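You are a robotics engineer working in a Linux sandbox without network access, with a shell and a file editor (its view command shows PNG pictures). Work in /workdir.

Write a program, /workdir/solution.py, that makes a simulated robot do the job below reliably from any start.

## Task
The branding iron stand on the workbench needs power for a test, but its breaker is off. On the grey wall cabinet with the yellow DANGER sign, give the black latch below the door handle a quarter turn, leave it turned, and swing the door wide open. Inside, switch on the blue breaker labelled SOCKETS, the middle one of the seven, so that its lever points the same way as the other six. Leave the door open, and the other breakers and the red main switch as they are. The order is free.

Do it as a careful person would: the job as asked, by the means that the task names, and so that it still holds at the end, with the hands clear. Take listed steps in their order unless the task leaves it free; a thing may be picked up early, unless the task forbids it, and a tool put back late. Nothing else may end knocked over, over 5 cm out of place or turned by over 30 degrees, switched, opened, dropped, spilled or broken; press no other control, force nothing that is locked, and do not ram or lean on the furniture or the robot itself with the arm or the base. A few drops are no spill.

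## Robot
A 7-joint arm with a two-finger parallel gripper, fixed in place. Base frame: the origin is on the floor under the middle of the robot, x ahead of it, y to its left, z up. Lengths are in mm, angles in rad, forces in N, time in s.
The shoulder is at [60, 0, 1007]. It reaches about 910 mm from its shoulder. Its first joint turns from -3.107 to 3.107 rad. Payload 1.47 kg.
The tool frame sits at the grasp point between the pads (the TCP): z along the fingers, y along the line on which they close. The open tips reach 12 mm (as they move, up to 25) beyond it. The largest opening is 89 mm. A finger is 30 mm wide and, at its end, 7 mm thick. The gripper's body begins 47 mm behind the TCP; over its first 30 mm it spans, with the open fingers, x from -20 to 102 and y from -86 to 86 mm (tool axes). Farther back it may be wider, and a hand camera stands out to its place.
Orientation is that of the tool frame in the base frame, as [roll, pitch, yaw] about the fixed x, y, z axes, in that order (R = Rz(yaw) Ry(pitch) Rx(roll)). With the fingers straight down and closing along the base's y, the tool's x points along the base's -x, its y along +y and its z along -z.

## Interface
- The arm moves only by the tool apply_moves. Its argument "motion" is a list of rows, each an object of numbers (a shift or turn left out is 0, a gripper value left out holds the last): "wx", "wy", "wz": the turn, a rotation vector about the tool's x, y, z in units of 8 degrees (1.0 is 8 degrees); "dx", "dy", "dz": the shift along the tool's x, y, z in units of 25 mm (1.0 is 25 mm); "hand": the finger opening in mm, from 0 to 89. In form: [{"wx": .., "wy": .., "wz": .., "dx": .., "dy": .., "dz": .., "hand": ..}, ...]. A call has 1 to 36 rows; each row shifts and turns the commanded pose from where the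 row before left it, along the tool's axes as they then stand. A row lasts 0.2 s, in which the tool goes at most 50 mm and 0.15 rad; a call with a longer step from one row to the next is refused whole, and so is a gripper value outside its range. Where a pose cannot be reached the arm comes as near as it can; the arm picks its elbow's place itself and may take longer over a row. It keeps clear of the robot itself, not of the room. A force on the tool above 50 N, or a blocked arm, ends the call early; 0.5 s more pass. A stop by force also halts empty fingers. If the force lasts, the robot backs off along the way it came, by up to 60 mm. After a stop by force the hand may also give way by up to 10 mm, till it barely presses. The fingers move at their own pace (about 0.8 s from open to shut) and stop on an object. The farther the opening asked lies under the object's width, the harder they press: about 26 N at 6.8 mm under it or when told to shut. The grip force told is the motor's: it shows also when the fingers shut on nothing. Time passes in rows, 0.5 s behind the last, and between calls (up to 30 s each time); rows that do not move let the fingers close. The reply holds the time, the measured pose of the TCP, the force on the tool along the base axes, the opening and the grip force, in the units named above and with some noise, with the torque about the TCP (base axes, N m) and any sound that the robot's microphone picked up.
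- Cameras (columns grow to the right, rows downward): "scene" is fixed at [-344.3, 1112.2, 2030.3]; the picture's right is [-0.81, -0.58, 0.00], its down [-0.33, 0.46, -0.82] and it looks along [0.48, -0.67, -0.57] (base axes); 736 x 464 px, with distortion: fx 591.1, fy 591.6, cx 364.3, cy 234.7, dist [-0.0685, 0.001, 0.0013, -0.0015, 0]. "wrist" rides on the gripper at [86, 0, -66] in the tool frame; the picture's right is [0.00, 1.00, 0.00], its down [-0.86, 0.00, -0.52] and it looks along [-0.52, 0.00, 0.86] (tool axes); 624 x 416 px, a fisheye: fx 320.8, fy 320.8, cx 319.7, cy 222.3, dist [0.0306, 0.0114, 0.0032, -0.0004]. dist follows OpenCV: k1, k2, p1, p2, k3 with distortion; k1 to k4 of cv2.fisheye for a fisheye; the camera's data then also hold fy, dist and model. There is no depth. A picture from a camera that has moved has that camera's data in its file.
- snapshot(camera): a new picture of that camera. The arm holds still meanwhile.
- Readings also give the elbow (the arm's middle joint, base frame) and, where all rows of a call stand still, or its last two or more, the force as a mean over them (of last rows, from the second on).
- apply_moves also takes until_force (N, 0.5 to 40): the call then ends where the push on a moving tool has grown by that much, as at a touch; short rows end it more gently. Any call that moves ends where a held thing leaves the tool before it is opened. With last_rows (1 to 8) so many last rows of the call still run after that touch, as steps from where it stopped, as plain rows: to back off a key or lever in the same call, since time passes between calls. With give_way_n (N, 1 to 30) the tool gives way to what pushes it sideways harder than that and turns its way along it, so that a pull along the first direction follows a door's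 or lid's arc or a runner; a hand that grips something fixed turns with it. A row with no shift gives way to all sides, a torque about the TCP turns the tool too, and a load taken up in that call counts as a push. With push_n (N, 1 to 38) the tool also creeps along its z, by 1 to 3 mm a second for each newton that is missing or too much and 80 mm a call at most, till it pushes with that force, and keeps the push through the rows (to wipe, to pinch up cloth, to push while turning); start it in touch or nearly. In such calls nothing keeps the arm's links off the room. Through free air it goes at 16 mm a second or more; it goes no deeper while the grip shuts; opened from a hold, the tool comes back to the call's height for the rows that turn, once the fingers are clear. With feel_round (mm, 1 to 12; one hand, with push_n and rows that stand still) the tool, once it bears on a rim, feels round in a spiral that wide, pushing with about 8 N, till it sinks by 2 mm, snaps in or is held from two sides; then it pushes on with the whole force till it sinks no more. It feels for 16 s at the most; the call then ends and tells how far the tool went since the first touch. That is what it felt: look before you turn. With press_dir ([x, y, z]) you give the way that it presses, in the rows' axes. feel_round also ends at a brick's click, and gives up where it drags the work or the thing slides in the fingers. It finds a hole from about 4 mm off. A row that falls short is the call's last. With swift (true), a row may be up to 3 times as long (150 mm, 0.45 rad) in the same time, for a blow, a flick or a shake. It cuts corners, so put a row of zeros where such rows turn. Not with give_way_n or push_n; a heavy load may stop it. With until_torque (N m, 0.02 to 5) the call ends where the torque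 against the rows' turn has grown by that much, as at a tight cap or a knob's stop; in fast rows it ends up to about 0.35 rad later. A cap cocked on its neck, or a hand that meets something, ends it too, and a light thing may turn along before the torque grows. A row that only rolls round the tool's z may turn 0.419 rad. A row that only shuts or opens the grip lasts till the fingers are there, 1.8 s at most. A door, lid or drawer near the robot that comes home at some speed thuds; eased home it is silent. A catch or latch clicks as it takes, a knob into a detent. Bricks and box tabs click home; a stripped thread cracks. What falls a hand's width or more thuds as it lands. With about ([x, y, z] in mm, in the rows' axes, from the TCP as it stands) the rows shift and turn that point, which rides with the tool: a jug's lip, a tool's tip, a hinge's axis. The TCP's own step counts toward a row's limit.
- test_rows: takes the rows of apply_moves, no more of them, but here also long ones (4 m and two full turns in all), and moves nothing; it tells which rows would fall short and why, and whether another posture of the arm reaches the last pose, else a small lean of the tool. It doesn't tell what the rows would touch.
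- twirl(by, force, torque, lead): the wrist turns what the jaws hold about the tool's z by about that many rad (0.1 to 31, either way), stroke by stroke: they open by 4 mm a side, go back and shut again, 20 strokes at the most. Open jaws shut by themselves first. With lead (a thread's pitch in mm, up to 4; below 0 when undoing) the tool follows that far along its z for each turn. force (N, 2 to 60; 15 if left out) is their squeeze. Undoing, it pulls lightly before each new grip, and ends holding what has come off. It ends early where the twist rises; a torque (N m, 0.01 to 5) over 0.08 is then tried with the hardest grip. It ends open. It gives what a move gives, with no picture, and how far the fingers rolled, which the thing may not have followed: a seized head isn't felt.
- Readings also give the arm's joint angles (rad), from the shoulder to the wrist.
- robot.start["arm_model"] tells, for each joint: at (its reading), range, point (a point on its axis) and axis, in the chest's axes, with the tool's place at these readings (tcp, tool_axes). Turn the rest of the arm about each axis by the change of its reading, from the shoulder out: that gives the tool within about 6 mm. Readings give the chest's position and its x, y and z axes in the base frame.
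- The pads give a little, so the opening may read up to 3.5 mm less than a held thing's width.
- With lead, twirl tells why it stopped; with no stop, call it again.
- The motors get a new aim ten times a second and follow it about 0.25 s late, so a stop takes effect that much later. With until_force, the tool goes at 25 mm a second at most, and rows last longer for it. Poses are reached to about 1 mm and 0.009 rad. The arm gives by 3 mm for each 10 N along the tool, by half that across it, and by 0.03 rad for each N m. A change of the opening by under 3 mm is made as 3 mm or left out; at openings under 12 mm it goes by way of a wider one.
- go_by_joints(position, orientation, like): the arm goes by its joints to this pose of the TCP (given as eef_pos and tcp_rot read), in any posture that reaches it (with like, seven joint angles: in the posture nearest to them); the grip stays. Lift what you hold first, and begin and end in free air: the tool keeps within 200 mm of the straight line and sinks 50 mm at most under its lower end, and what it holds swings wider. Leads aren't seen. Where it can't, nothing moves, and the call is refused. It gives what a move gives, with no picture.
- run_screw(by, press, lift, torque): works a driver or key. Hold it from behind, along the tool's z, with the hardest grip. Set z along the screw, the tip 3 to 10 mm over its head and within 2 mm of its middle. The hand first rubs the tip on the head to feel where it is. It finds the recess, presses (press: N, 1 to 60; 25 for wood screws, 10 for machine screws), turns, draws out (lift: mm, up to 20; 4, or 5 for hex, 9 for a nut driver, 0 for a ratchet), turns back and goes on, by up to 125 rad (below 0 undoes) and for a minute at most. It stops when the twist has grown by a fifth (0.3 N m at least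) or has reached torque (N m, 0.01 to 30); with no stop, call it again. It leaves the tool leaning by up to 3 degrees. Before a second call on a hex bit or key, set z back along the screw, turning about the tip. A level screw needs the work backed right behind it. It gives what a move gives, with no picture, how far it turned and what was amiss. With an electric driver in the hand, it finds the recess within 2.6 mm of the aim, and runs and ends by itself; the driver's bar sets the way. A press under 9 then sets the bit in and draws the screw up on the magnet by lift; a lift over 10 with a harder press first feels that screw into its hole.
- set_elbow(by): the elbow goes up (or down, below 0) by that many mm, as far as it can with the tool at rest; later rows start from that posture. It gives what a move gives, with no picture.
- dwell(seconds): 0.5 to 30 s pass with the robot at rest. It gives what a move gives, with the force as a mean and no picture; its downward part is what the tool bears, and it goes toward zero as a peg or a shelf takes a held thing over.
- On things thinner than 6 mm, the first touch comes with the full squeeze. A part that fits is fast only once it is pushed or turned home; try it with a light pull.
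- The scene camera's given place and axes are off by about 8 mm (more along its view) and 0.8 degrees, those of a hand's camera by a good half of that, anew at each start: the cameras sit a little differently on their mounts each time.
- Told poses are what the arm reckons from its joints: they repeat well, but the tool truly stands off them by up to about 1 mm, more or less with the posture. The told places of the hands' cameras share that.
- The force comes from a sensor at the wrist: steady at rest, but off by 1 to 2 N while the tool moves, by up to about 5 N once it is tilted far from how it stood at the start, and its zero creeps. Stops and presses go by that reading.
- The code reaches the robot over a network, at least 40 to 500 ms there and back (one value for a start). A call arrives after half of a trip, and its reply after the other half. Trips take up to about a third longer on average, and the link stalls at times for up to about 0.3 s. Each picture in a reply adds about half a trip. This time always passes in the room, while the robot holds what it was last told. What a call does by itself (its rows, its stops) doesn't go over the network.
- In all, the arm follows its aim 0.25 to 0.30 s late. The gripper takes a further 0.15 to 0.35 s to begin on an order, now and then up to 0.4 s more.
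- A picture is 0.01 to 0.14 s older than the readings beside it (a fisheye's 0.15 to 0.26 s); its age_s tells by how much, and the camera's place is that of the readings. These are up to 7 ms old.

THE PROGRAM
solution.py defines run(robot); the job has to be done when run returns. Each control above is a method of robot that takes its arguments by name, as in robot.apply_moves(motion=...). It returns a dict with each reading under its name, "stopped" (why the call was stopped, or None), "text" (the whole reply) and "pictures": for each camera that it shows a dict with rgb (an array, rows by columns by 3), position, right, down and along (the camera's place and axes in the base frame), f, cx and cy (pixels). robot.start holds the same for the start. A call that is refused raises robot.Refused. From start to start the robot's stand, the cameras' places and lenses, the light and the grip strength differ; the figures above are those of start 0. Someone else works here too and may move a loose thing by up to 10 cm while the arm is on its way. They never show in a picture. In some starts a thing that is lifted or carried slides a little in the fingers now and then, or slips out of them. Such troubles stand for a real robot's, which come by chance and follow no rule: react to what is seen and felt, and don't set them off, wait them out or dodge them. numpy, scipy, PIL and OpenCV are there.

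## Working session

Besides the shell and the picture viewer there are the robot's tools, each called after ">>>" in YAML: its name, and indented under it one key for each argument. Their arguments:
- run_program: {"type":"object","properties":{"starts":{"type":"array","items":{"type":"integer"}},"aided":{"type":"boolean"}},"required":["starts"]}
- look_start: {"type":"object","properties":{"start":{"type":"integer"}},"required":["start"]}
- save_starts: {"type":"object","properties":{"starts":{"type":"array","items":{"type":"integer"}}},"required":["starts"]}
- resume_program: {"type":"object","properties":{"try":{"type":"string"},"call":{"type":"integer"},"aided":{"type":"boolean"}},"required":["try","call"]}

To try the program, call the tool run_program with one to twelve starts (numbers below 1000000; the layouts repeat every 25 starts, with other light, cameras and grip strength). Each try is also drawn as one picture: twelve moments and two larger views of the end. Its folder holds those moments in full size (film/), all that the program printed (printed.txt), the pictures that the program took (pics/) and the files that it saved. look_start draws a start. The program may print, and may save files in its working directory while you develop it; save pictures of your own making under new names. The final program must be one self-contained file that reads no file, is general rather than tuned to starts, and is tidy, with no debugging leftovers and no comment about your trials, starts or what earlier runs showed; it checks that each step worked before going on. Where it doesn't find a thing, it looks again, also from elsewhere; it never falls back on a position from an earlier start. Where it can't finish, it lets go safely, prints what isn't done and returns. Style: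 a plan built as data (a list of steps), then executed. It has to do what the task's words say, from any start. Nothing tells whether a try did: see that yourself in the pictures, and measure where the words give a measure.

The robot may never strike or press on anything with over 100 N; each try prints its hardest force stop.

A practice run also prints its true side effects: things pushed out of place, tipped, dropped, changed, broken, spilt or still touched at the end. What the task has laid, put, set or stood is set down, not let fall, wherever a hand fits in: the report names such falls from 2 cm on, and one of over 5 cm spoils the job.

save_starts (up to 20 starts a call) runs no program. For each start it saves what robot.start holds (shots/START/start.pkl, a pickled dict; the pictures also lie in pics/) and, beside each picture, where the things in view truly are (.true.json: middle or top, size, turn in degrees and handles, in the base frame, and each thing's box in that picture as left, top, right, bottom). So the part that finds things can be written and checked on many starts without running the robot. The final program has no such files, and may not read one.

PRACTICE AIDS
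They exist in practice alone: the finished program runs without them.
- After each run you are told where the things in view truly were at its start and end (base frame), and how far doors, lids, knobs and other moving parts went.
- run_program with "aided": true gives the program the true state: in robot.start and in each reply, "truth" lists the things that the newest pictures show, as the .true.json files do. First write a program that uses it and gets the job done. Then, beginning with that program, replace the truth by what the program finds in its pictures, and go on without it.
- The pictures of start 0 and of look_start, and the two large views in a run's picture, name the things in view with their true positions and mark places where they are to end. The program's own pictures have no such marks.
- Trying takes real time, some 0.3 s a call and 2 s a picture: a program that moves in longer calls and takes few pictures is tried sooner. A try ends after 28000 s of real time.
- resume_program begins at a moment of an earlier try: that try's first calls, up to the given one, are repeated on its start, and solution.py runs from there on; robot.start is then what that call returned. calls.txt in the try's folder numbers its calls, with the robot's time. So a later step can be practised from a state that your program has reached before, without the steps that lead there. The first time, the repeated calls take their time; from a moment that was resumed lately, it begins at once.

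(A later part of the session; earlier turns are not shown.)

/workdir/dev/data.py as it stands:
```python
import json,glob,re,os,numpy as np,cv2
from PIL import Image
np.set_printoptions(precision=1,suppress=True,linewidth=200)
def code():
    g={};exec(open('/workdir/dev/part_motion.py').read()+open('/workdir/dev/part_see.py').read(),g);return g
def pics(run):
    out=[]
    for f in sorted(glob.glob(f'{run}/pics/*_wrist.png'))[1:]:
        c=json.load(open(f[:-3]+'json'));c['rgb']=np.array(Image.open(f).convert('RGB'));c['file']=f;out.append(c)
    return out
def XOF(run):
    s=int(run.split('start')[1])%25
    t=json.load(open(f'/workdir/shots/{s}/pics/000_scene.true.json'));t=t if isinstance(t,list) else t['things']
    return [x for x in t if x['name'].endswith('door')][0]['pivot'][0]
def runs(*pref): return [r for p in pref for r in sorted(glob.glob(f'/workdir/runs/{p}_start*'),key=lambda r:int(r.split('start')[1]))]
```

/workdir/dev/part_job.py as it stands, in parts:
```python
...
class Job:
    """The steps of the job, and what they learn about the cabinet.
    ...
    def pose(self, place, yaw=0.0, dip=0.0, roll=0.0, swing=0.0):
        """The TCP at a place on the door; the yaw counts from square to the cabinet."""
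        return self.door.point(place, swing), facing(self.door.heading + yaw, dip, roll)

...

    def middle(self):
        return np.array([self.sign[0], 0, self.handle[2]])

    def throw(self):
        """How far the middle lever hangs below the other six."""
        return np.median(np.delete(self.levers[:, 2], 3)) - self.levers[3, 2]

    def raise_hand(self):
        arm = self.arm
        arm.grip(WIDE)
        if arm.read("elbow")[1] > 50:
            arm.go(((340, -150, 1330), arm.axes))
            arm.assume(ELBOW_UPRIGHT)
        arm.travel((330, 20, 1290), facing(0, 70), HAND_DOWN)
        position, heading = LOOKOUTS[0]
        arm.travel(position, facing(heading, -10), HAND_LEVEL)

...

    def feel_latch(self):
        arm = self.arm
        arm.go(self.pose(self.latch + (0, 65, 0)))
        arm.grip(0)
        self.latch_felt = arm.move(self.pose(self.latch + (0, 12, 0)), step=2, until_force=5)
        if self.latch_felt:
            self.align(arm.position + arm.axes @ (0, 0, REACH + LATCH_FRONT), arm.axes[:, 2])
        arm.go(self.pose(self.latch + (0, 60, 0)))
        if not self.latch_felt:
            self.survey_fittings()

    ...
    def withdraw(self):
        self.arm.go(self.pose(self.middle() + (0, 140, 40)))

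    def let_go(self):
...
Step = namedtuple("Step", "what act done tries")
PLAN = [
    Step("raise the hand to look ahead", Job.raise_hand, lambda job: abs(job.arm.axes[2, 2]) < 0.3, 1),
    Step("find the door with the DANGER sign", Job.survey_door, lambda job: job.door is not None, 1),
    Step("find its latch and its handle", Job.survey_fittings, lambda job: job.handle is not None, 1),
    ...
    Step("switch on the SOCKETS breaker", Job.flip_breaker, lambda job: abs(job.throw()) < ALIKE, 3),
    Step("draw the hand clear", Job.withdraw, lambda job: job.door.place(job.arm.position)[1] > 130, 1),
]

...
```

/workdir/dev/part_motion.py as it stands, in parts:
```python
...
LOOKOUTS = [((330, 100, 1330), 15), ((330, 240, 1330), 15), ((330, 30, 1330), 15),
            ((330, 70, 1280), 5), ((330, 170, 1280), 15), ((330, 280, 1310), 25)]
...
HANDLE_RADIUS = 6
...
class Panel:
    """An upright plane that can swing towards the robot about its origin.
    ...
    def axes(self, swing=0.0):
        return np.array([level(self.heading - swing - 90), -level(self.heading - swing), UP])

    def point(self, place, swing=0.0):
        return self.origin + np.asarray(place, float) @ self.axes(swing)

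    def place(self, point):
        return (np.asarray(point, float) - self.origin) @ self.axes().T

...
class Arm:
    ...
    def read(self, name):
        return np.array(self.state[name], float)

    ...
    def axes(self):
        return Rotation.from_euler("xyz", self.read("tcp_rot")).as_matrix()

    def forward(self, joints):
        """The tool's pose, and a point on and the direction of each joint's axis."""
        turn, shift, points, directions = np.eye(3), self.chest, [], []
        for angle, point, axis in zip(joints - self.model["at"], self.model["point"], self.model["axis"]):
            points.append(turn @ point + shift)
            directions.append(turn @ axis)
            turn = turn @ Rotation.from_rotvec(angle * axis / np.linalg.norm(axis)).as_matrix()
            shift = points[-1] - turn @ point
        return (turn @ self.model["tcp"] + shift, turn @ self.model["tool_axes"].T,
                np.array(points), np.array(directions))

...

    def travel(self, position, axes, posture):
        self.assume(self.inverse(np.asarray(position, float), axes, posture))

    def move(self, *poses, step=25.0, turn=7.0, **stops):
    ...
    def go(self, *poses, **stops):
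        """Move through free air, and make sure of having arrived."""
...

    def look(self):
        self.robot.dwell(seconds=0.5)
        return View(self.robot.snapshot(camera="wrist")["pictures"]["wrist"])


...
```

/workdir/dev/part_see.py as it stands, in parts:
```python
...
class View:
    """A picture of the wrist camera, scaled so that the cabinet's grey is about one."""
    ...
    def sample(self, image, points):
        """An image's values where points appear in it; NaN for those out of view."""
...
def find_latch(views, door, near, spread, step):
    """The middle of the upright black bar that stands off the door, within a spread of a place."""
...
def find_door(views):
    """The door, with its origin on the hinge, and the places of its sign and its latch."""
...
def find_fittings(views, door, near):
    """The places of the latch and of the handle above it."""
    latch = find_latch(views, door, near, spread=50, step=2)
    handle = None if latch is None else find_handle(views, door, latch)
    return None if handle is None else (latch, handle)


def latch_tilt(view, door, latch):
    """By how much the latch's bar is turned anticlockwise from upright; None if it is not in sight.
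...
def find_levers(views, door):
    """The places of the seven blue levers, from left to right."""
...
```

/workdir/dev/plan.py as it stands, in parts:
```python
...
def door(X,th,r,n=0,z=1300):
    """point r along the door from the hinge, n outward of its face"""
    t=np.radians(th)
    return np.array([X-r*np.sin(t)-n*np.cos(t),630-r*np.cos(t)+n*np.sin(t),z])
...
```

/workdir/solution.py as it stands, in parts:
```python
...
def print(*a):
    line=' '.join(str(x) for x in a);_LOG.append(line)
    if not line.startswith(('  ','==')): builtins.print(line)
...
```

```bash
cd /workdir/dev; python - <<'E'
s=open('part_job.py').read()
s=s.replace('''    Step("raise the hand to look ahead", Job.raise_hand, lambda job: abs(job.arm.axes[2, 2]) < 0.3, 1),
''','''    Step("raise the hand to look ahead", Job.raise_hand, lambda job: job.arm.is_at(LOOKOUTS[0][0]), 1),
''')
s=s.replace('''    Step("draw the hand clear", Job.withdraw, lambda job: job.door.place(job.arm.position)[1] > 130, 1),
''','''    Step("draw the hand clear", Job.withdraw, lambda job: job.arm.is_at(job.parking()[0]), 1),
''')
s=s.replace('''    def middle(self):
        return np.array([self.sign[0], 0, self.handle[2]])
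''','''    def middle(self):
        """The place of the door's middle: below the sign, level with the handle."""
        return np.array([self.sign[0], 0, self.handle[2]])

    def parking(self):
        return self.pose(self.middle() + (0, 140, 40))
''')
s=s.replace('''        self.arm.go(self.pose(self.middle() + (0, 140, 40)))
''','''        self.arm.go(self.parking())
''')
s=s.replace('''    def raise_hand(self):
        arm = self.arm
''','''    def raise_hand(self):
        """Bring the elbow to the right, then tip the fingers up to point at the wall."""
        arm = self.arm
''')
s=s.replace('''    def feel_latch(self):
        arm = self.arm
''','''    def feel_latch(self):
        """Touch the latch's front with the shut fingers; on a miss, look for it anew."""
        arm = self.arm
''')
open('part_job.py','w').write(s)
s=open('part_motion.py').read()
s=s.replace('''    def forward(self, joints):''','''    def is_at(self, position):
        return np.linalg.norm(self.position - position) < 15

    def forward(self, joints):''')
s=s.replace('''    def travel(self, position, axes, posture):
''','''    def travel(self, position, axes, posture):
        """Go to a pose by the joints, ending near a posture."""
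''')
s=s.replace('''    def look(self):
''','''    def look(self):
        """Take a picture, after a pause that is longer than the camera's lag."""
''')
s=s.rstrip('\n')+'\n\n'
open('part_motion.py','w').write(s)
E
cat part_motion.py part_see.py part_job.py > ../solution.py; python -m pyflakes ../solution.py 2>&1 | head; awk 'length>110{print FILENAME": "FNR": "length}' ../solution.py; sed -n '1,52p;190,400p' ../solution.py
```

```text
python3.13: No module named pyflakes
../solution.py: 359: 113
"""Unlatch and open the wall cabinet, then switch on its SOCKETS breaker.

Everything is found with the wrist camera and confirmed by touch.  Lengths are
in mm, forces in N, and angles in degrees, save for those of the arm's joints.
"""
from collections import namedtuple

import cv2
import numpy as np
from scipy import ndimage, optimize
from scipy.spatial.transform import Rotation

UP = np.array([0.0, 0.0, 1.0])

# The hand.
WIDE = 89            # largest opening
REACH = 25           # how far the shut fingertips stand beyond the TCP
HALF_FINGER = 15     # half of a finger's width
GIVE = 0.5           # mm by which the aim is eased for each newton of side load
GUARD = 12           # force that ends a move near the cabinet

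# Arm postures that keep the elbow low on the right, away from the robot's mast.
ELBOW_UPRIGHT = (-0.49, -0.21, 0.0, 1.15, 0.0, 2.12, 0.0)
HAND_DOWN = (0.3, -0.7, -0.2, 1.8, 0.0, 1.7, 0.0)
HAND_LEVEL = (1.1, -0.79, 0.17, 2.34, 1.69, -1.22, -1.58)
HAND_FORWARD = (0.9, -0.6, 0.1, 2.4, 1.5, -1.1, -1.3)
HAND_PULLING = (0.3, -0.98, -0.1, 2.42, 0.35, 0.5, -0.45)
HAND_REACHING = (0.9, 0.0, 0.0, 1.7, 1.3, -0.4, -1.3)

# Places close to the robot from which to search for the door: TCP and heading.
LOOKOUTS = [((330, 100, 1330), 15), ((330, 240, 1330), 15), ((330, 30, 1330), 15),
            ((330, 70, 1280), 5), ((330, 170, 1280), 15), ((330, 280, 1310), 25)]

# Places for a closer look, as (right, out, up) from the latch and from the door's middle.
# Three views are needed; the others are for looking again.
LATCH_STATIONS = [(-50, 90, 140), (50, 90, 140), (0, 90, 70), (-30, 90, 100), (30, 90, 100), (0, 110, 150)]
BREAKER_STATIONS = [(-50, 120, 40), (50, 120, 40), (0, 60, 0), (-40, 90, -20), (40, 90, -20), (0, 140, 60)]

# The cabinet.
BLACK = 0.4          # brightness, against the cabinet's grey, under which a thing is black
LATCH_FRONT = 10     # from the middle of the latch's bar to its front
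HANDLE_RADIUS = 6
TURNED = 80          # least tilt of the latch that counts as a quarter turn
AJAR = 22            # door angle at which the hand fits behind the door
WIDE_OPEN = 90       # least door angle that counts as wide open
ALIKE = 3            # levers whose heights differ by less than this point the same way


class Trouble(Exception):
    """A step could not be done, or did not work."""



    def grip(self, opening):
        """Drive the fingers to an opening; gives the opening that they reach."""
        self.state = self.robot.apply_moves(motion=[{"hand": opening}])
        return self.state["grip_width"]

    def back_off(self, distance):
        self.go((self.position - distance * self.axes[:, 2], self.axes), until_force=GUARD)

    def rest(self):
        """Stand still for a moment; gives the force on the tool."""
        self.state = self.robot.dwell(seconds=0.5)
        return self.read("force")

    def look(self):
        """Take a picture, after a pause that is longer than the camera's lag."""
        self.robot.dwell(seconds=0.5)
        return View(self.robot.snapshot(camera="wrist")["pictures"]["wrist"])


    def search(self, poses, find):
        """Look from pose after pose until three views or more let a thing be found."""
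        views = []
        for pose in poses:
            self.go(pose)
            views.append(self.look())
            for first in range(len(views) - 2):
                found = find(views[first:])
                if found is not None:
                    return found
        raise Trouble("nothing of the kind can be made out")


# ------------------------------------------------------------------ pictures

class View:
    """A picture of the wrist camera, scaled so that the cabinet's grey is about one."""

    def __init__(self, picture):
        rgb = cv2.GaussianBlur(np.asarray(picture["rgb"], np.float32), (0, 0), 0.8)
        self.red, self.green, self.blue = (rgb / np.median(rgb, axis=(0, 1))).transpose(2, 0, 1)
        self.grey = (self.red + self.green + self.blue) / 3
        self.black = ndimage.grey_opening(np.maximum(self.red, self.grey), size=5) < BLACK  # without glints
        self.position = np.array(picture["position"], float)
        self.axes = np.array([picture["right"], picture["down"], picture["along"]], float)
        self.matrix = np.array([[picture["f"], 0, picture["cx"]],
                                [0, picture["fy"], picture["cy"]], [0, 0, 1]], float)
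        self.distortion = np.array(picture["dist"], float)

    def rays(self, pixels):
        """Unit directions, in the base frame, of pixels given as (column, row)."""
        flat = cv2.fisheye.undistortPoints(np.array(pixels, float).reshape(-1, 1, 2),
                                           self.matrix, self.distortion)[:, 0]
        rays = np.c_[flat, np.ones(len(flat))] @ self.axes
        return rays / np.linalg.norm(rays, axis=1, keepdims=True)

    def sample(self, image, points):
        """An image's values where points appear in it; NaN for those out of view."""
        local = (points.reshape(-1, 3) - self.position) @ self.axes.T
        flat = local[:, :2] / np.maximum(local[:, 2:], 1e-3)
        pixels = cv2.fisheye.distortPoints(flat[:, None], self.matrix, self.distortion)[:, 0]
        values = ndimage.map_coordinates(image, pixels.T[::-1], order=1, cval=np.nan, output=float)
        return values.reshape(points.shape[:-1])


def grid(rights, outs, heights):
    return np.stack(np.meshgrid(rights, outs, heights, indexing="ij"), axis=-1).astype(float)


def patches(mask, least):
    """The connected parts of a mask that have a least size, the largest first."""
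    labels, _ = ndimage.label(mask)
    sizes = np.bincount(labels.ravel())
    return [labels == label for label in np.argsort(-sizes) if label and sizes[label] >= least]


def meet(origins, rays):
    """The point nearest to some rays."""
    rays = rays / np.linalg.norm(rays, axis=1, keepdims=True)
    across = np.eye(3) - np.einsum("ni,nj->nij", rays, rays)
    return np.linalg.lstsq(across.reshape(-1, 3), np.einsum("nij,nj->ni", across, origins).ravel(),
                           rcond=None)[0]


def carve(views, masks, points):
    """Which points are masked in all the views that show them, and in two at least."""
    hand = ndimage.binary_dilation(np.all([view.black for view in views], axis=0), iterations=4)
    seen = np.array([view.sample(np.where(hand, np.nan, mask), points) for view, mask in zip(views, masks)])
    return (np.sum(seen >= 0.5, axis=0) >= 2) & ~np.any(seen < 0.5, axis=0)


def sign_rim(view):
    """Rays along the rim of the yellow sign.  The main switch's yellow plate has red on it."""
    yellow = (view.blue < 0.55 * view.green) & (view.red < 1.45 * view.green) & (view.green > 0.4)
    for patch in patches(ndimage.binary_fill_holes(yellow), 800):
        pixels = np.argwhere(patch).astype(np.int32)
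        whole = len(pixels) == patch[2:-2, 2:-2].sum()
        solid = len(pixels) > 0.9 * cv2.contourArea(cv2.convexHull(pixels))
        if whole and solid and np.mean(view.red[patch] > 2.2 * view.green[patch]) < 0.02:
            rim = ndimage.binary_dilation(patch) & ~ndimage.binary_erosion(patch)
            return view.rays(np.argwhere(rim)[:, ::-1])
    return None


def find_sign(views):
    """The upright plane in which the sign is a rectangle, with its origin in the sign's middle."""
    rims = [(view.position, rays) for view in views if (rays := sign_rim(view)) is not None]
    if len(rims) < 2:
        return None
    middle = meet([origin for origin, _ in rims], [rays.mean(axis=0) for _, rays in rims])

    def spans(panel):
        places = []
        for origin, rays in rims:
            eye, rays = panel.place(origin), rays @ panel.axes().T
            places.append(eye - rays * (eye[1] / rays[:, 1:2]))
        return np.abs(np.concatenate(places)[:, ::2])

    def misfit(sign):
        return np.max(spans(Panel(sign[:3], sign[3])) - sign[4:], axis=1)

    guesses = [np.r_[middle, heading, np.percentile(spans(Panel(middle, heading)), 85, axis=0)]
               for heading in range(-30, 91, 10)]
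    fit = optimize.least_squares(misfit, min(guesses, key=lambda guess: np.abs(misfit(guess)).mean()),
                                 loss="soft_l1")
    return Panel(fit.x[:3], fit.x[3]) if np.median(np.abs(fit.fun)) < 2 else None


def find_latch(views, door, near, spread, step):
    """The middle of the upright black bar that stands off the door, within a spread of a place."""
    span = np.arange(-spread, spread + 1, step)
    places = grid(near[0] + span, np.arange(16, 80, step), near[2] + span)
    black = carve(views, [view.black for view in views], door.point(places))
    for bar in patches(ndimage.binary_opening(black, np.ones((1, 1, 36 // step))), 4000 / step ** 3):
        slab = places[bar][np.abs(places[bar][:, 1] - places[bar][:, 1].mean()) <= step]
        width, _, height = np.ptp(slab, axis=0)
        if width < 40 and height < 110:
            return places[bar].mean(axis=0)
    return None


def find_hinge(views, door, mirror):
    """How far right the small dark hinges sit; they about mirror the latch across the sign."""
    places = grid(mirror + np.arange(-100, 20, 2), np.arange(-12, 17, 4), np.arange(-400, 200, 4))
    marks = [view.grey < 0.8 * ndimage.grey_closing(view.grey, size=11) for view in views]
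    for hinge in patches(carve(views, marks, door.point(places)), 12):
        if 15 < np.ptp(places[hinge][:, 2]) < 80:
            return places[hinge][:, 0].mean()
    return mirror


def find_door(views):
    """The door, with its origin on the hinge, and the places of its sign and its latch."""
    sign = find_sign(views)
    latch = sign and find_latch(views, sign, (250, 0, -250), spread=200, step=4)
    if latch is None:
        return None
    hinge = np.array([find_hinge(views, sign, -latch[0]), 0, 0])
    return Panel(sign.point(hinge), sign.heading), -hinge, latch - hinge


def find_handle(views, door, latch):
    """The middle of the upright bar above the latch, which is darker than the door at both edges."""
    places = grid(latch[0] + np.arange(-30, 31), np.arange(18, 66), latch[2] + np.arange(50, 260, 4))
    points, edges = door.point(places), []
    for view in views:
        across = np.cross(points - view.position, UP)
        across /= np.linalg.norm(across, axis=-1, keepdims=True)
        for side in (-across, across):
            inner, outer = (view.sample(view.grey, points + side * (HANDLE_RADIUS + gap)) for gap in (-1.2, 1.2))
            edges.append(np.clip(np.nan_to_num(outer - inner), -0.1, 0.2))
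    contrast = np.mean(edges, axis=0)
    right, out = np.unravel_index(contrast.sum(axis=2).argmax(), contrast.shape[:2])
    profile = ndimage.uniform_filter1d(contrast[right, out], 3)
    bars = patches(profile > max(0.03, 0.4 * profile.max()), 15)
    return places[right, out, bars[0]].mean(axis=0) if bars else None


def find_fittings(views, door, near):
    """The places of the latch and of the handle above it."""
    latch = find_latch(views, door, near, spread=50, step=2)
    handle = None if latch is None else find_handle(views, door, latch)
    return None if handle is None else (latch, handle)


def latch_tilt(view, door, latch):
    """By how much the latch's bar is turned anticlockwise from upright; None if it is not in sight.

    The bar reaches out both ways from its axle, unlike the tongue behind it.
    """
    offsets = grid(np.arange(-36, 37), [0], np.arange(-36, 37))
    black = view.sample(view.black * 1.0, door.point(latch + offsets)) > 0.5
    bars = patches(black & black[::-1, :, ::-1], 300)
    if not bars:
        return None
    right, _, up = np.linalg.eigh(np.cov(offsets[bars[0]].T))[1][:, -1]
    return (np.degrees(np.arctan2(-right, up)) + 45) % 180 - 45


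def find_levers(views, door):
    """The places of the seven blue levers, from left to right."""
    origins, rays = [], []
    for view in views:
        blue = cv2.GaussianBlur(view.blue - 1.1 * view.red, (0, 0), 1.0) > 0.055
        levers = patches(blue, 25)
        if len(levers) >= 7:
            origins.append(view.position)
            rays.append(view.rays(sorted(ndimage.center_of_mass(lever)[::-1] for lever in levers[:7])))
    if len(origins) < 2:
        return None
    places = np.array([door.place(meet(origins, each)) for each in np.swapaxes(rays, 0, 1)])
```

```bash
cd /workdir/dev; python - <<'E'
s=open('part_motion.py').read()
s=s.replace('["wrist"])\n\n\n    def search','["wrist"])\n\n    def search')
s=s.rstrip('\n')+'\n\n'
open('part_motion.py','w').write(s)
s=open('part_see.py').read()
s=s.replace('''            inner, outer = (view.sample(view.grey, points + side * (HANDLE_RADIUS + gap)) for gap in (-1.2, 1.2))
''','''            inner = view.sample(view.grey, points + side * (HANDLE_RADIUS - 1.2))
            outer = view.sample(view.grey, points + side * (HANDLE_RADIUS + 1.2))
''')
s=s.replace('''    """The middle of the upright black bar that stands off the door, within a spread of a place."""
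''','''    """The middle of the upright black bar that stands off the door, within a spread of a place.

    Only upright runs of black are kept, which leaves out the latch's level tongue.
    """
''')
open('part_see.py','w').write(s)
E
cat part_motion.py part_see.py part_job.py > ../solution.py; sed -n '400,620p' ../solution.py
cat > e3.py <<'E'
from data import *
globals().update(code())
rng=np.random.default_rng(0)
def spoil(c,p):
    a=c['rgb'].astype(np.float32)/255
    a=cv2.GaussianBlur(a,(0,0),p['b'])**p['g']*p['c']+p['l']
    a=a+rng.normal(0,p['n'],a.shape)
    return dict(c,rgb=np.clip(a*255,0,255).astype(np.uint8))
res=[];fail=0
for r in runs('014','016')+[f'/workdir/runs/015_start{s}' for s in (0,4,7,8)]:
    P=pics(r);X=XOF(r);T=Panel((X,630,0),0)
    for k in range(6):
        p=dict(b=rng.uniform(.3,1.3),g=rng.uniform(.85,1.2),c=rng.uniform(.6,1.3)*rng.uniform(.88,1.12,3),n=rng.uniform(0,.025),l=rng.uniform(0,.02))
        V=[View(spoil(c,p)) for c in P[:10]]
        try:
            st='door';d,sg,l0=find_door(V[:3]);st='fit';la,h=find_fittings(V[3:6],d,l0);st='tilt';t=latch_tilt(V[6],d,la)+0;st='lev';L=find_levers(V[7:10],d);L[3]
        except TypeError: print('fail',st,r[-10:],{k:np.round(v,2) for k,v in p.items()});fail+=1;continue
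        tp=lambda p:T.place(d.point(p));e=tp(la)-(525,41,1150)
        res.append(np.r_[d.heading,(T.place(d.origin)-e)[:2],tp(h)-(524,36,1300)-e,t,tp(L[3])-(280,-76,1287)-e,np.median(L[:,2])-L[3,2]])
res=np.array(res);print(len(res),fail);print(res.min(0));print(res.max(0))
E
python e3.py
```

```text
            rays.append(view.rays(sorted(ndimage.center_of_mass(lever)[::-1] for lever in levers[:7])))
    if len(origins) < 2:
        return None
    places = np.array([door.place(meet(origins, each)) for each in np.swapaxes(rays, 0, 1)])
    gaps = np.diff(places[:, 0])
    in_a_row = np.ptp(gaps) < 0.25 * gaps.mean() and np.ptp(places[:, 1:], axis=0).max() < 35
    return places if in_a_row and places[:, 1].max() < 0 else None


# ----------------------------------------------------------------------- job

class Job:
    """The steps of the job, and what they learn about the cabinet.

    The camera's mounting is known only roughly.  So there are two panels for the
    shut door: where it is seen, and where the hand finds it, as felt at the latch.
    Places are the same on both.
    """

    def __init__(self, robot):
        self.arm = Arm(robot)
        self.seen = self.door = None
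        self.sign = self.latch = self.handle = self.levers = None
        self.latch_felt = False
        self.tilt = 0.0        # how far the latch is turned
        self.swing = 0.0       # how far the door stands open

    def pose(self, place, yaw=0.0, dip=0.0, roll=0.0, swing=0.0):
        """The TCP at a place on the door; the yaw counts from square to the cabinet."""
        return self.door.point(place, swing), facing(self.door.heading + yaw, dip, roll)

    def align(self, latch_point, direction):
        """Shift the door along a direction, to where its latch is felt."""
        self.door.origin += direction * ((latch_point - self.door.point(self.latch)) @ direction)

    def middle(self):
        """The place of the door's middle: below the sign, level with the handle."""
        return np.array([self.sign[0], 0, self.handle[2]])

    def parking(self):
        return self.pose(self.middle() + (0, 140, 40))

    def throw(self):
        """How far the middle lever hangs below the other six."""
        return np.median(np.delete(self.levers[:, 2], 3)) - self.levers[3, 2]

    def raise_hand(self):
        """Bring the elbow to the right, then tip the fingers up to point at the wall."""
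        arm = self.arm
        arm.grip(WIDE)
        if arm.read("elbow")[1] > 50:
            arm.go(((340, -150, 1330), arm.axes))
            arm.assume(ELBOW_UPRIGHT)
        arm.travel((330, 20, 1290), facing(0, 70), HAND_DOWN)
        position, heading = LOOKOUTS[0]
        arm.travel(position, facing(heading, -10), HAND_LEVEL)

    def survey_door(self):
        poses = [(position, facing(heading, -10)) for position, heading in LOOKOUTS]
        self.seen, self.sign, self.latch = self.arm.search(poses, find_door)
        self.door = Panel(self.seen.origin, self.seen.heading)

    def survey_fittings(self):
        poses = [self.pose(self.latch + station) for station in LATCH_STATIONS]
        self.arm.travel(*poses[0], HAND_FORWARD)
        self.arm.grip(WIDE)
        self.latch, self.handle = self.arm.search(
            poses, lambda views: find_fittings(views, self.seen, self.latch))

    def feel_latch(self):
        """Touch the latch's front with the shut fingers; on a miss, look for it anew."""
        arm = self.arm
        arm.go(self.pose(self.latch + (0, 65, 0)))
        arm.grip(0)
        self.latch_felt = arm.move(self.pose(self.latch + (0, 12, 0)), step=2, until_force=5)
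        if self.latch_felt:
            self.align(arm.position + arm.axes @ (0, 0, REACH + LATCH_FRONT), arm.axes[:, 2])
        arm.go(self.pose(self.latch + (0, 60, 0)))
        if not self.latch_felt:
            self.survey_fittings()

    def turn_latch(self):
        """Turn the latch anticlockwise, out of its keeper and up to its stop; then look at it."""
        arm = self.arm
        arm.go(self.pose(self.latch + (0, 60, 0), roll=-self.tilt))
        arm.grip(48)
        unloaded = arm.rest()
        arm.go(self.pose(self.latch + (0, LATCH_FRONT + 5, 0), roll=-self.tilt), step=5, until_force=8)
        if not 8 < arm.grip(0) < 25:
            raise Trouble("the fingers did not close on the latch")
        self.align(arm.position, arm.axes[:, 1])

        def roll(angle, **options):
            relief = (arm.rest() - unloaded) * GIVE
            turned = arm.axes @ Rotation.from_euler("z", -angle, degrees=True).as_matrix()
            return arm.move((arm.position + relief, turned), **options)

        drag = 0.3
        for _ in range(int((75 - self.tilt) / 15)):
            if roll(15, turn=4, until_torque=1.2):
                raise Trouble("the latch does not turn")
            drag = max(drag, abs(arm.read("ft_torque") @ arm.axes[:, 2]))
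        roll(45, turn=1.2, until_torque=drag + 0.15)
        self.align(arm.position, arm.axes[:, 1])
        arm.grip(48)
        arm.back_off(42)
        arm.go(self.pose(self.latch + LATCH_STATIONS[2]))
        arm.grip(WIDE)
        for station in LATCH_STATIONS[2:]:
            arm.go(self.pose(self.latch + station))
            self.tilt = latch_tilt(arm.look(), self.seen, self.latch)
            if self.tilt is not None:
                return
        raise Trouble("the latch is no longer in sight")

    def pull_ajar(self):
        """Pull the handle along its arc, easing any side load, for as long as it is held."""
        arm, door = self.arm, self.door
        position, axes = self.pose(self.handle, 25, 18, swing=self.swing)
        arm.travel(position - 70 * axes[:, 2], axes, HAND_PULLING)
        arm.grip(36)
        unloaded = arm.rest()
        arm.go((position - 6 * axes[:, 2], axes), step=5, until_force=8)
        arm.grip(0)
        grasp = Panel(door.origin, door.heading - self.swing).place(arm.position)
        for _ in range(15):
            if not 6 < arm.state["grip_width"] < 22:
                break
            self.swing = door.swing(grasp, arm.position)
            if self.swing > AJAR - 0.7:
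                break
            goal = min(self.swing + 3, AJAR)
            pull = door.point(grasp, goal) - door.point(grasp, self.swing)
            load = arm.read("force") - unloaded
            relief = (load - pull * (load @ pull) / (pull @ pull)) * GIVE
            yaw = Rotation.from_euler("z", (goal - self.swing) / 4, degrees=True).as_matrix()
            if arm.move((arm.position + pull + relief, yaw @ arm.axes), step=4, until_force=25):
                break
        arm.grip(30)
        arm.back_off(38)

    def push_wide(self):
        """Reach round the door's edge, and push its inner face until it meets its stop."""
        arm = self.arm
        radius, _, height = self.handle + (0, 0, 40)

        def behind(right, out, swing):
            return self.pose((radius + right, out, height), 100 + swing / 20, 15, swing=swing)

        def sweep(first, last):
            return [behind(np.interp(swing, (AJAR, 100), (-24, -124)), -40, swing)
                    for swing in np.linspace(first, last, 10)]

        arm.go(self.pose((radius + 116, 55, height - 40), 45, 18, swing=self.swing), until_force=GUARD)
        arm.grip(0)
        arm.go(behind(126, -65, self.swing), behind(-24, -65, self.swing), until_force=GUARD)
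        unloaded = arm.rest()
        if arm.move(*sweep(self.swing, WIDE_OPEN), until_force=20):
            raise Trouble("something is in the door's way")
        drag = np.linalg.norm(arm.read("force") - unloaded)
        if arm.move(*sweep(WIDE_OPEN, 120), step=1.5, until_force=drag + 4):
            self.swing = self.door.swing((radius - 124, -40, height), arm.position)
        arm.go(behind(-144, -120, 100))

    def reach_in(self):
        self.arm.travel(*self.pose(self.middle() + (-70, 150, 40), 25), HAND_REACHING)
        self.survey_levers()

    def survey_levers(self):
        poses = [self.pose(self.middle() + station) for station in BREAKER_STATIONS]
        self.levers = self.arm.search(poses, lambda views: find_levers(views, self.seen))

    def flip_breaker(self):
        """Lift the middle lever to its stop with the top edge of the shut fingers; then look at it."""
        arm, lever = self.arm, self.levers[3]
        axes = facing(self.door.heading + 15, -5)
        edge = axes @ (HALF_FINGER, 0, REACH)

        def edge_at(out, up):
            return self.door.point(lever + (0, out, up)) - edge, axes

        arm.go(edge_at(60, -28))
        arm.go(edge_at(1, -28), step=5, until_force=6)
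        unloaded = arm.rest()
        for _ in range(30):
            arm.move((arm.position + 3 * UP, arm.axes))
            push = (unloaded - arm.read("force")) @ UP
            rise = (arm.position + edge - self.door.point(lever)) @ UP
            if push > (14 if rise > 0 else 40) or rise > 25:
                break
        arm.move((arm.position - 20 * UP, arm.axes))
        arm.go(edge_at(70, -10))
        self.survey_levers()

    def withdraw(self):
        self.arm.go(self.parking())

    def let_go(self):
        """Release whatever the fingers hold, and draw them back from the cabinet."""
        arm = self.arm
        try:
            if arm.state["grip_width"] > 5:
                arm.grip(min(arm.state["grip_width"] + 25, WIDE))
            if self.door is not None:
                arm.back_off(40)
        except (Trouble, arm.robot.Refused) as trouble:
            print(f"Could not draw the hand back: {trouble}.")


Step = namedtuple("Step", "what act done tries")

PLAN = [
    Step("raise the hand to look ahead", Job.raise_hand, lambda job: job.arm.is_at(LOOKOUTS[0][0]), 1),
    Step("find the door with the DANGER sign", Job.survey_door, lambda job: job.door is not None, 1),
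    Step("find its latch and its handle", Job.survey_fittings, lambda job: job.handle is not None, 1),
    Step("feel for the latch", Job.feel_latch, lambda job: job.latch_felt, 3),
    Step("give the latch a quarter turn", Job.turn_latch, lambda job: job.tilt > TURNED, 3),
    Step("pull the door ajar", Job.pull_ajar, lambda job: job.swing > AJAR - 2, 3),
    Step("swing the door wide open", Job.push_wide, lambda job: job.swing >= WIDE_OPEN, 1),
    Step("find the seven breakers", Job.reach_in, lambda job: job.levers is not None, 1),
    Step("switch on the SOCKETS breaker", Job.flip_breaker, lambda job: abs(job.throw()) < ALIKE, 3),
fail tilt 016_start5 {'b': np.float64(0.47), 'g': np.float64(0.87), 'c': array([0.7, 0.8, 0.7]), 'n': np.float64(0.01), 'l': np.float64(0.02)}
53 1
[ -1.8 -18.3 -11.2  -1.   -0.1  -6.   88.2  -0.5   0.7  -0.3  18. ]
[ 0.  27.4  4.9  2.1  3.4  4.  92.8  1.4  4.6  7.9 20. ]
```

```bash
cd /workdir/dev; cat > e4.py <<'E'
from data import *
G=code();globals().update(G)
R=runs('014','015','016');PP={r:pics(r)[:7] for r in R}
base={}
for r in R:
    V=[View(c) for c in PP[r]];d,sg,l0=find_door(V[:3]);base[r]=(d,l0,find_fittings(V[3:6],d,l0)[0])
for b in (.26,.3,.34,.38,.42,.46,.5,.55,.6,.65):
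    G['BLACK']=b;c0=c1=c2=0;E=[]
    for r in R:
        V=[View(c) for c in PP[r]];d,l0,la=base[r]
        a=find_latch(V[:3],d,l0,200,4);c0+=a is None or np.abs(a-l0).max()>20
        a=find_latch(V[3:6],d,l0,50,2);c1+=a is None or np.abs(a-la).max()>8
        if a is not None:E.append(a-la)
        t=latch_tilt(V[6],d,la);t0=latch_tilt(V[5],d,la);c2+=t is None or abs(t-90)>6 or t0 is None or abs(t0)>8
    print(b,c0,c1,c2,np.min(E,0),np.max(E,0))
E
python e4.py
```

```text
0.26 0 0 13 [-0.   3.4 -6.5] [ 0.5  5.8 -2. ]
0.3 0 0 8 [-0.1  1.2 -6.9] [ 0.5  3.9 -3.6]
0.34 0 0 0 [-0.1  0.2 -6.3] [ 0.4  2.1 -2.6]
0.38 0 0 0 [-0.2 -0.3 -4.6] [0.2 0.8 0.4]
0.42 0 0 0 [-0.1 -1.1 -0.3] [ 0.2 -0.1  2.5]
0.46 0 0 0 [-0.2 -1.5 -0.1] [ 0.3 -0.1  2.8]
0.5 0 0 0 [-0.2 -1.6 -0. ] [ 0.4 -0.2  3.2]
0.55 0 0 0 [-0.2 -1.7  0.2] [ 0.4 -0.3  3.3]
0.6 0 0 0 [-0.1 -2.   0.6] [ 0.5 -0.3  3.6]
0.65 2 0 4 [-0.  -2.2  1. ] [ 0.6 -0.5  4.6]
```

```bash
cd /workdir/dev; sed -i 's/^BLACK = 0.4  /BLACK = 0.48 /; s/^LATCH_FRONT = 10/LATCH_FRONT = 11/' part_motion.py; sed -i 's/LATCH_FRONT + 5, 0/LATCH_FRONT + 4, 0/' part_job.py; python e3.py; cat part_motion.py part_see.py part_job.py > ../solution.py; grep -n "^BLACK\|^LATCH_FRONT\|open(\|print(" ../solution.py; python -c "import ast;ast.parse(open('../solution.py').read())"
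```

```text
54 0
[ -1.8 -23.5 -11.   -1.    1.1  -6.   85.5  -0.3   2.3  -0.5  18. ]
[ 0.  27.4  5.4  2.   4.6 -2.  93.9  1.3  5.1  1.5 20. ]
40:BLACK = 0.48         # brightness, against the cabinet's grey, under which a thing is black
41:LATCH_FRONT = 11     # from the middle of the latch's bar to its front
606:            print(f"Could not draw the hand back: {trouble}.")
640:            print(f"Could not {step.what}: {trouble}.")
642:            print("Not done: " + "; ".join(left.what for left in PLAN[number:]) + ".")
644:    print("The latch is turned, the door stands wide open and the SOCKETS breaker is on.")
```

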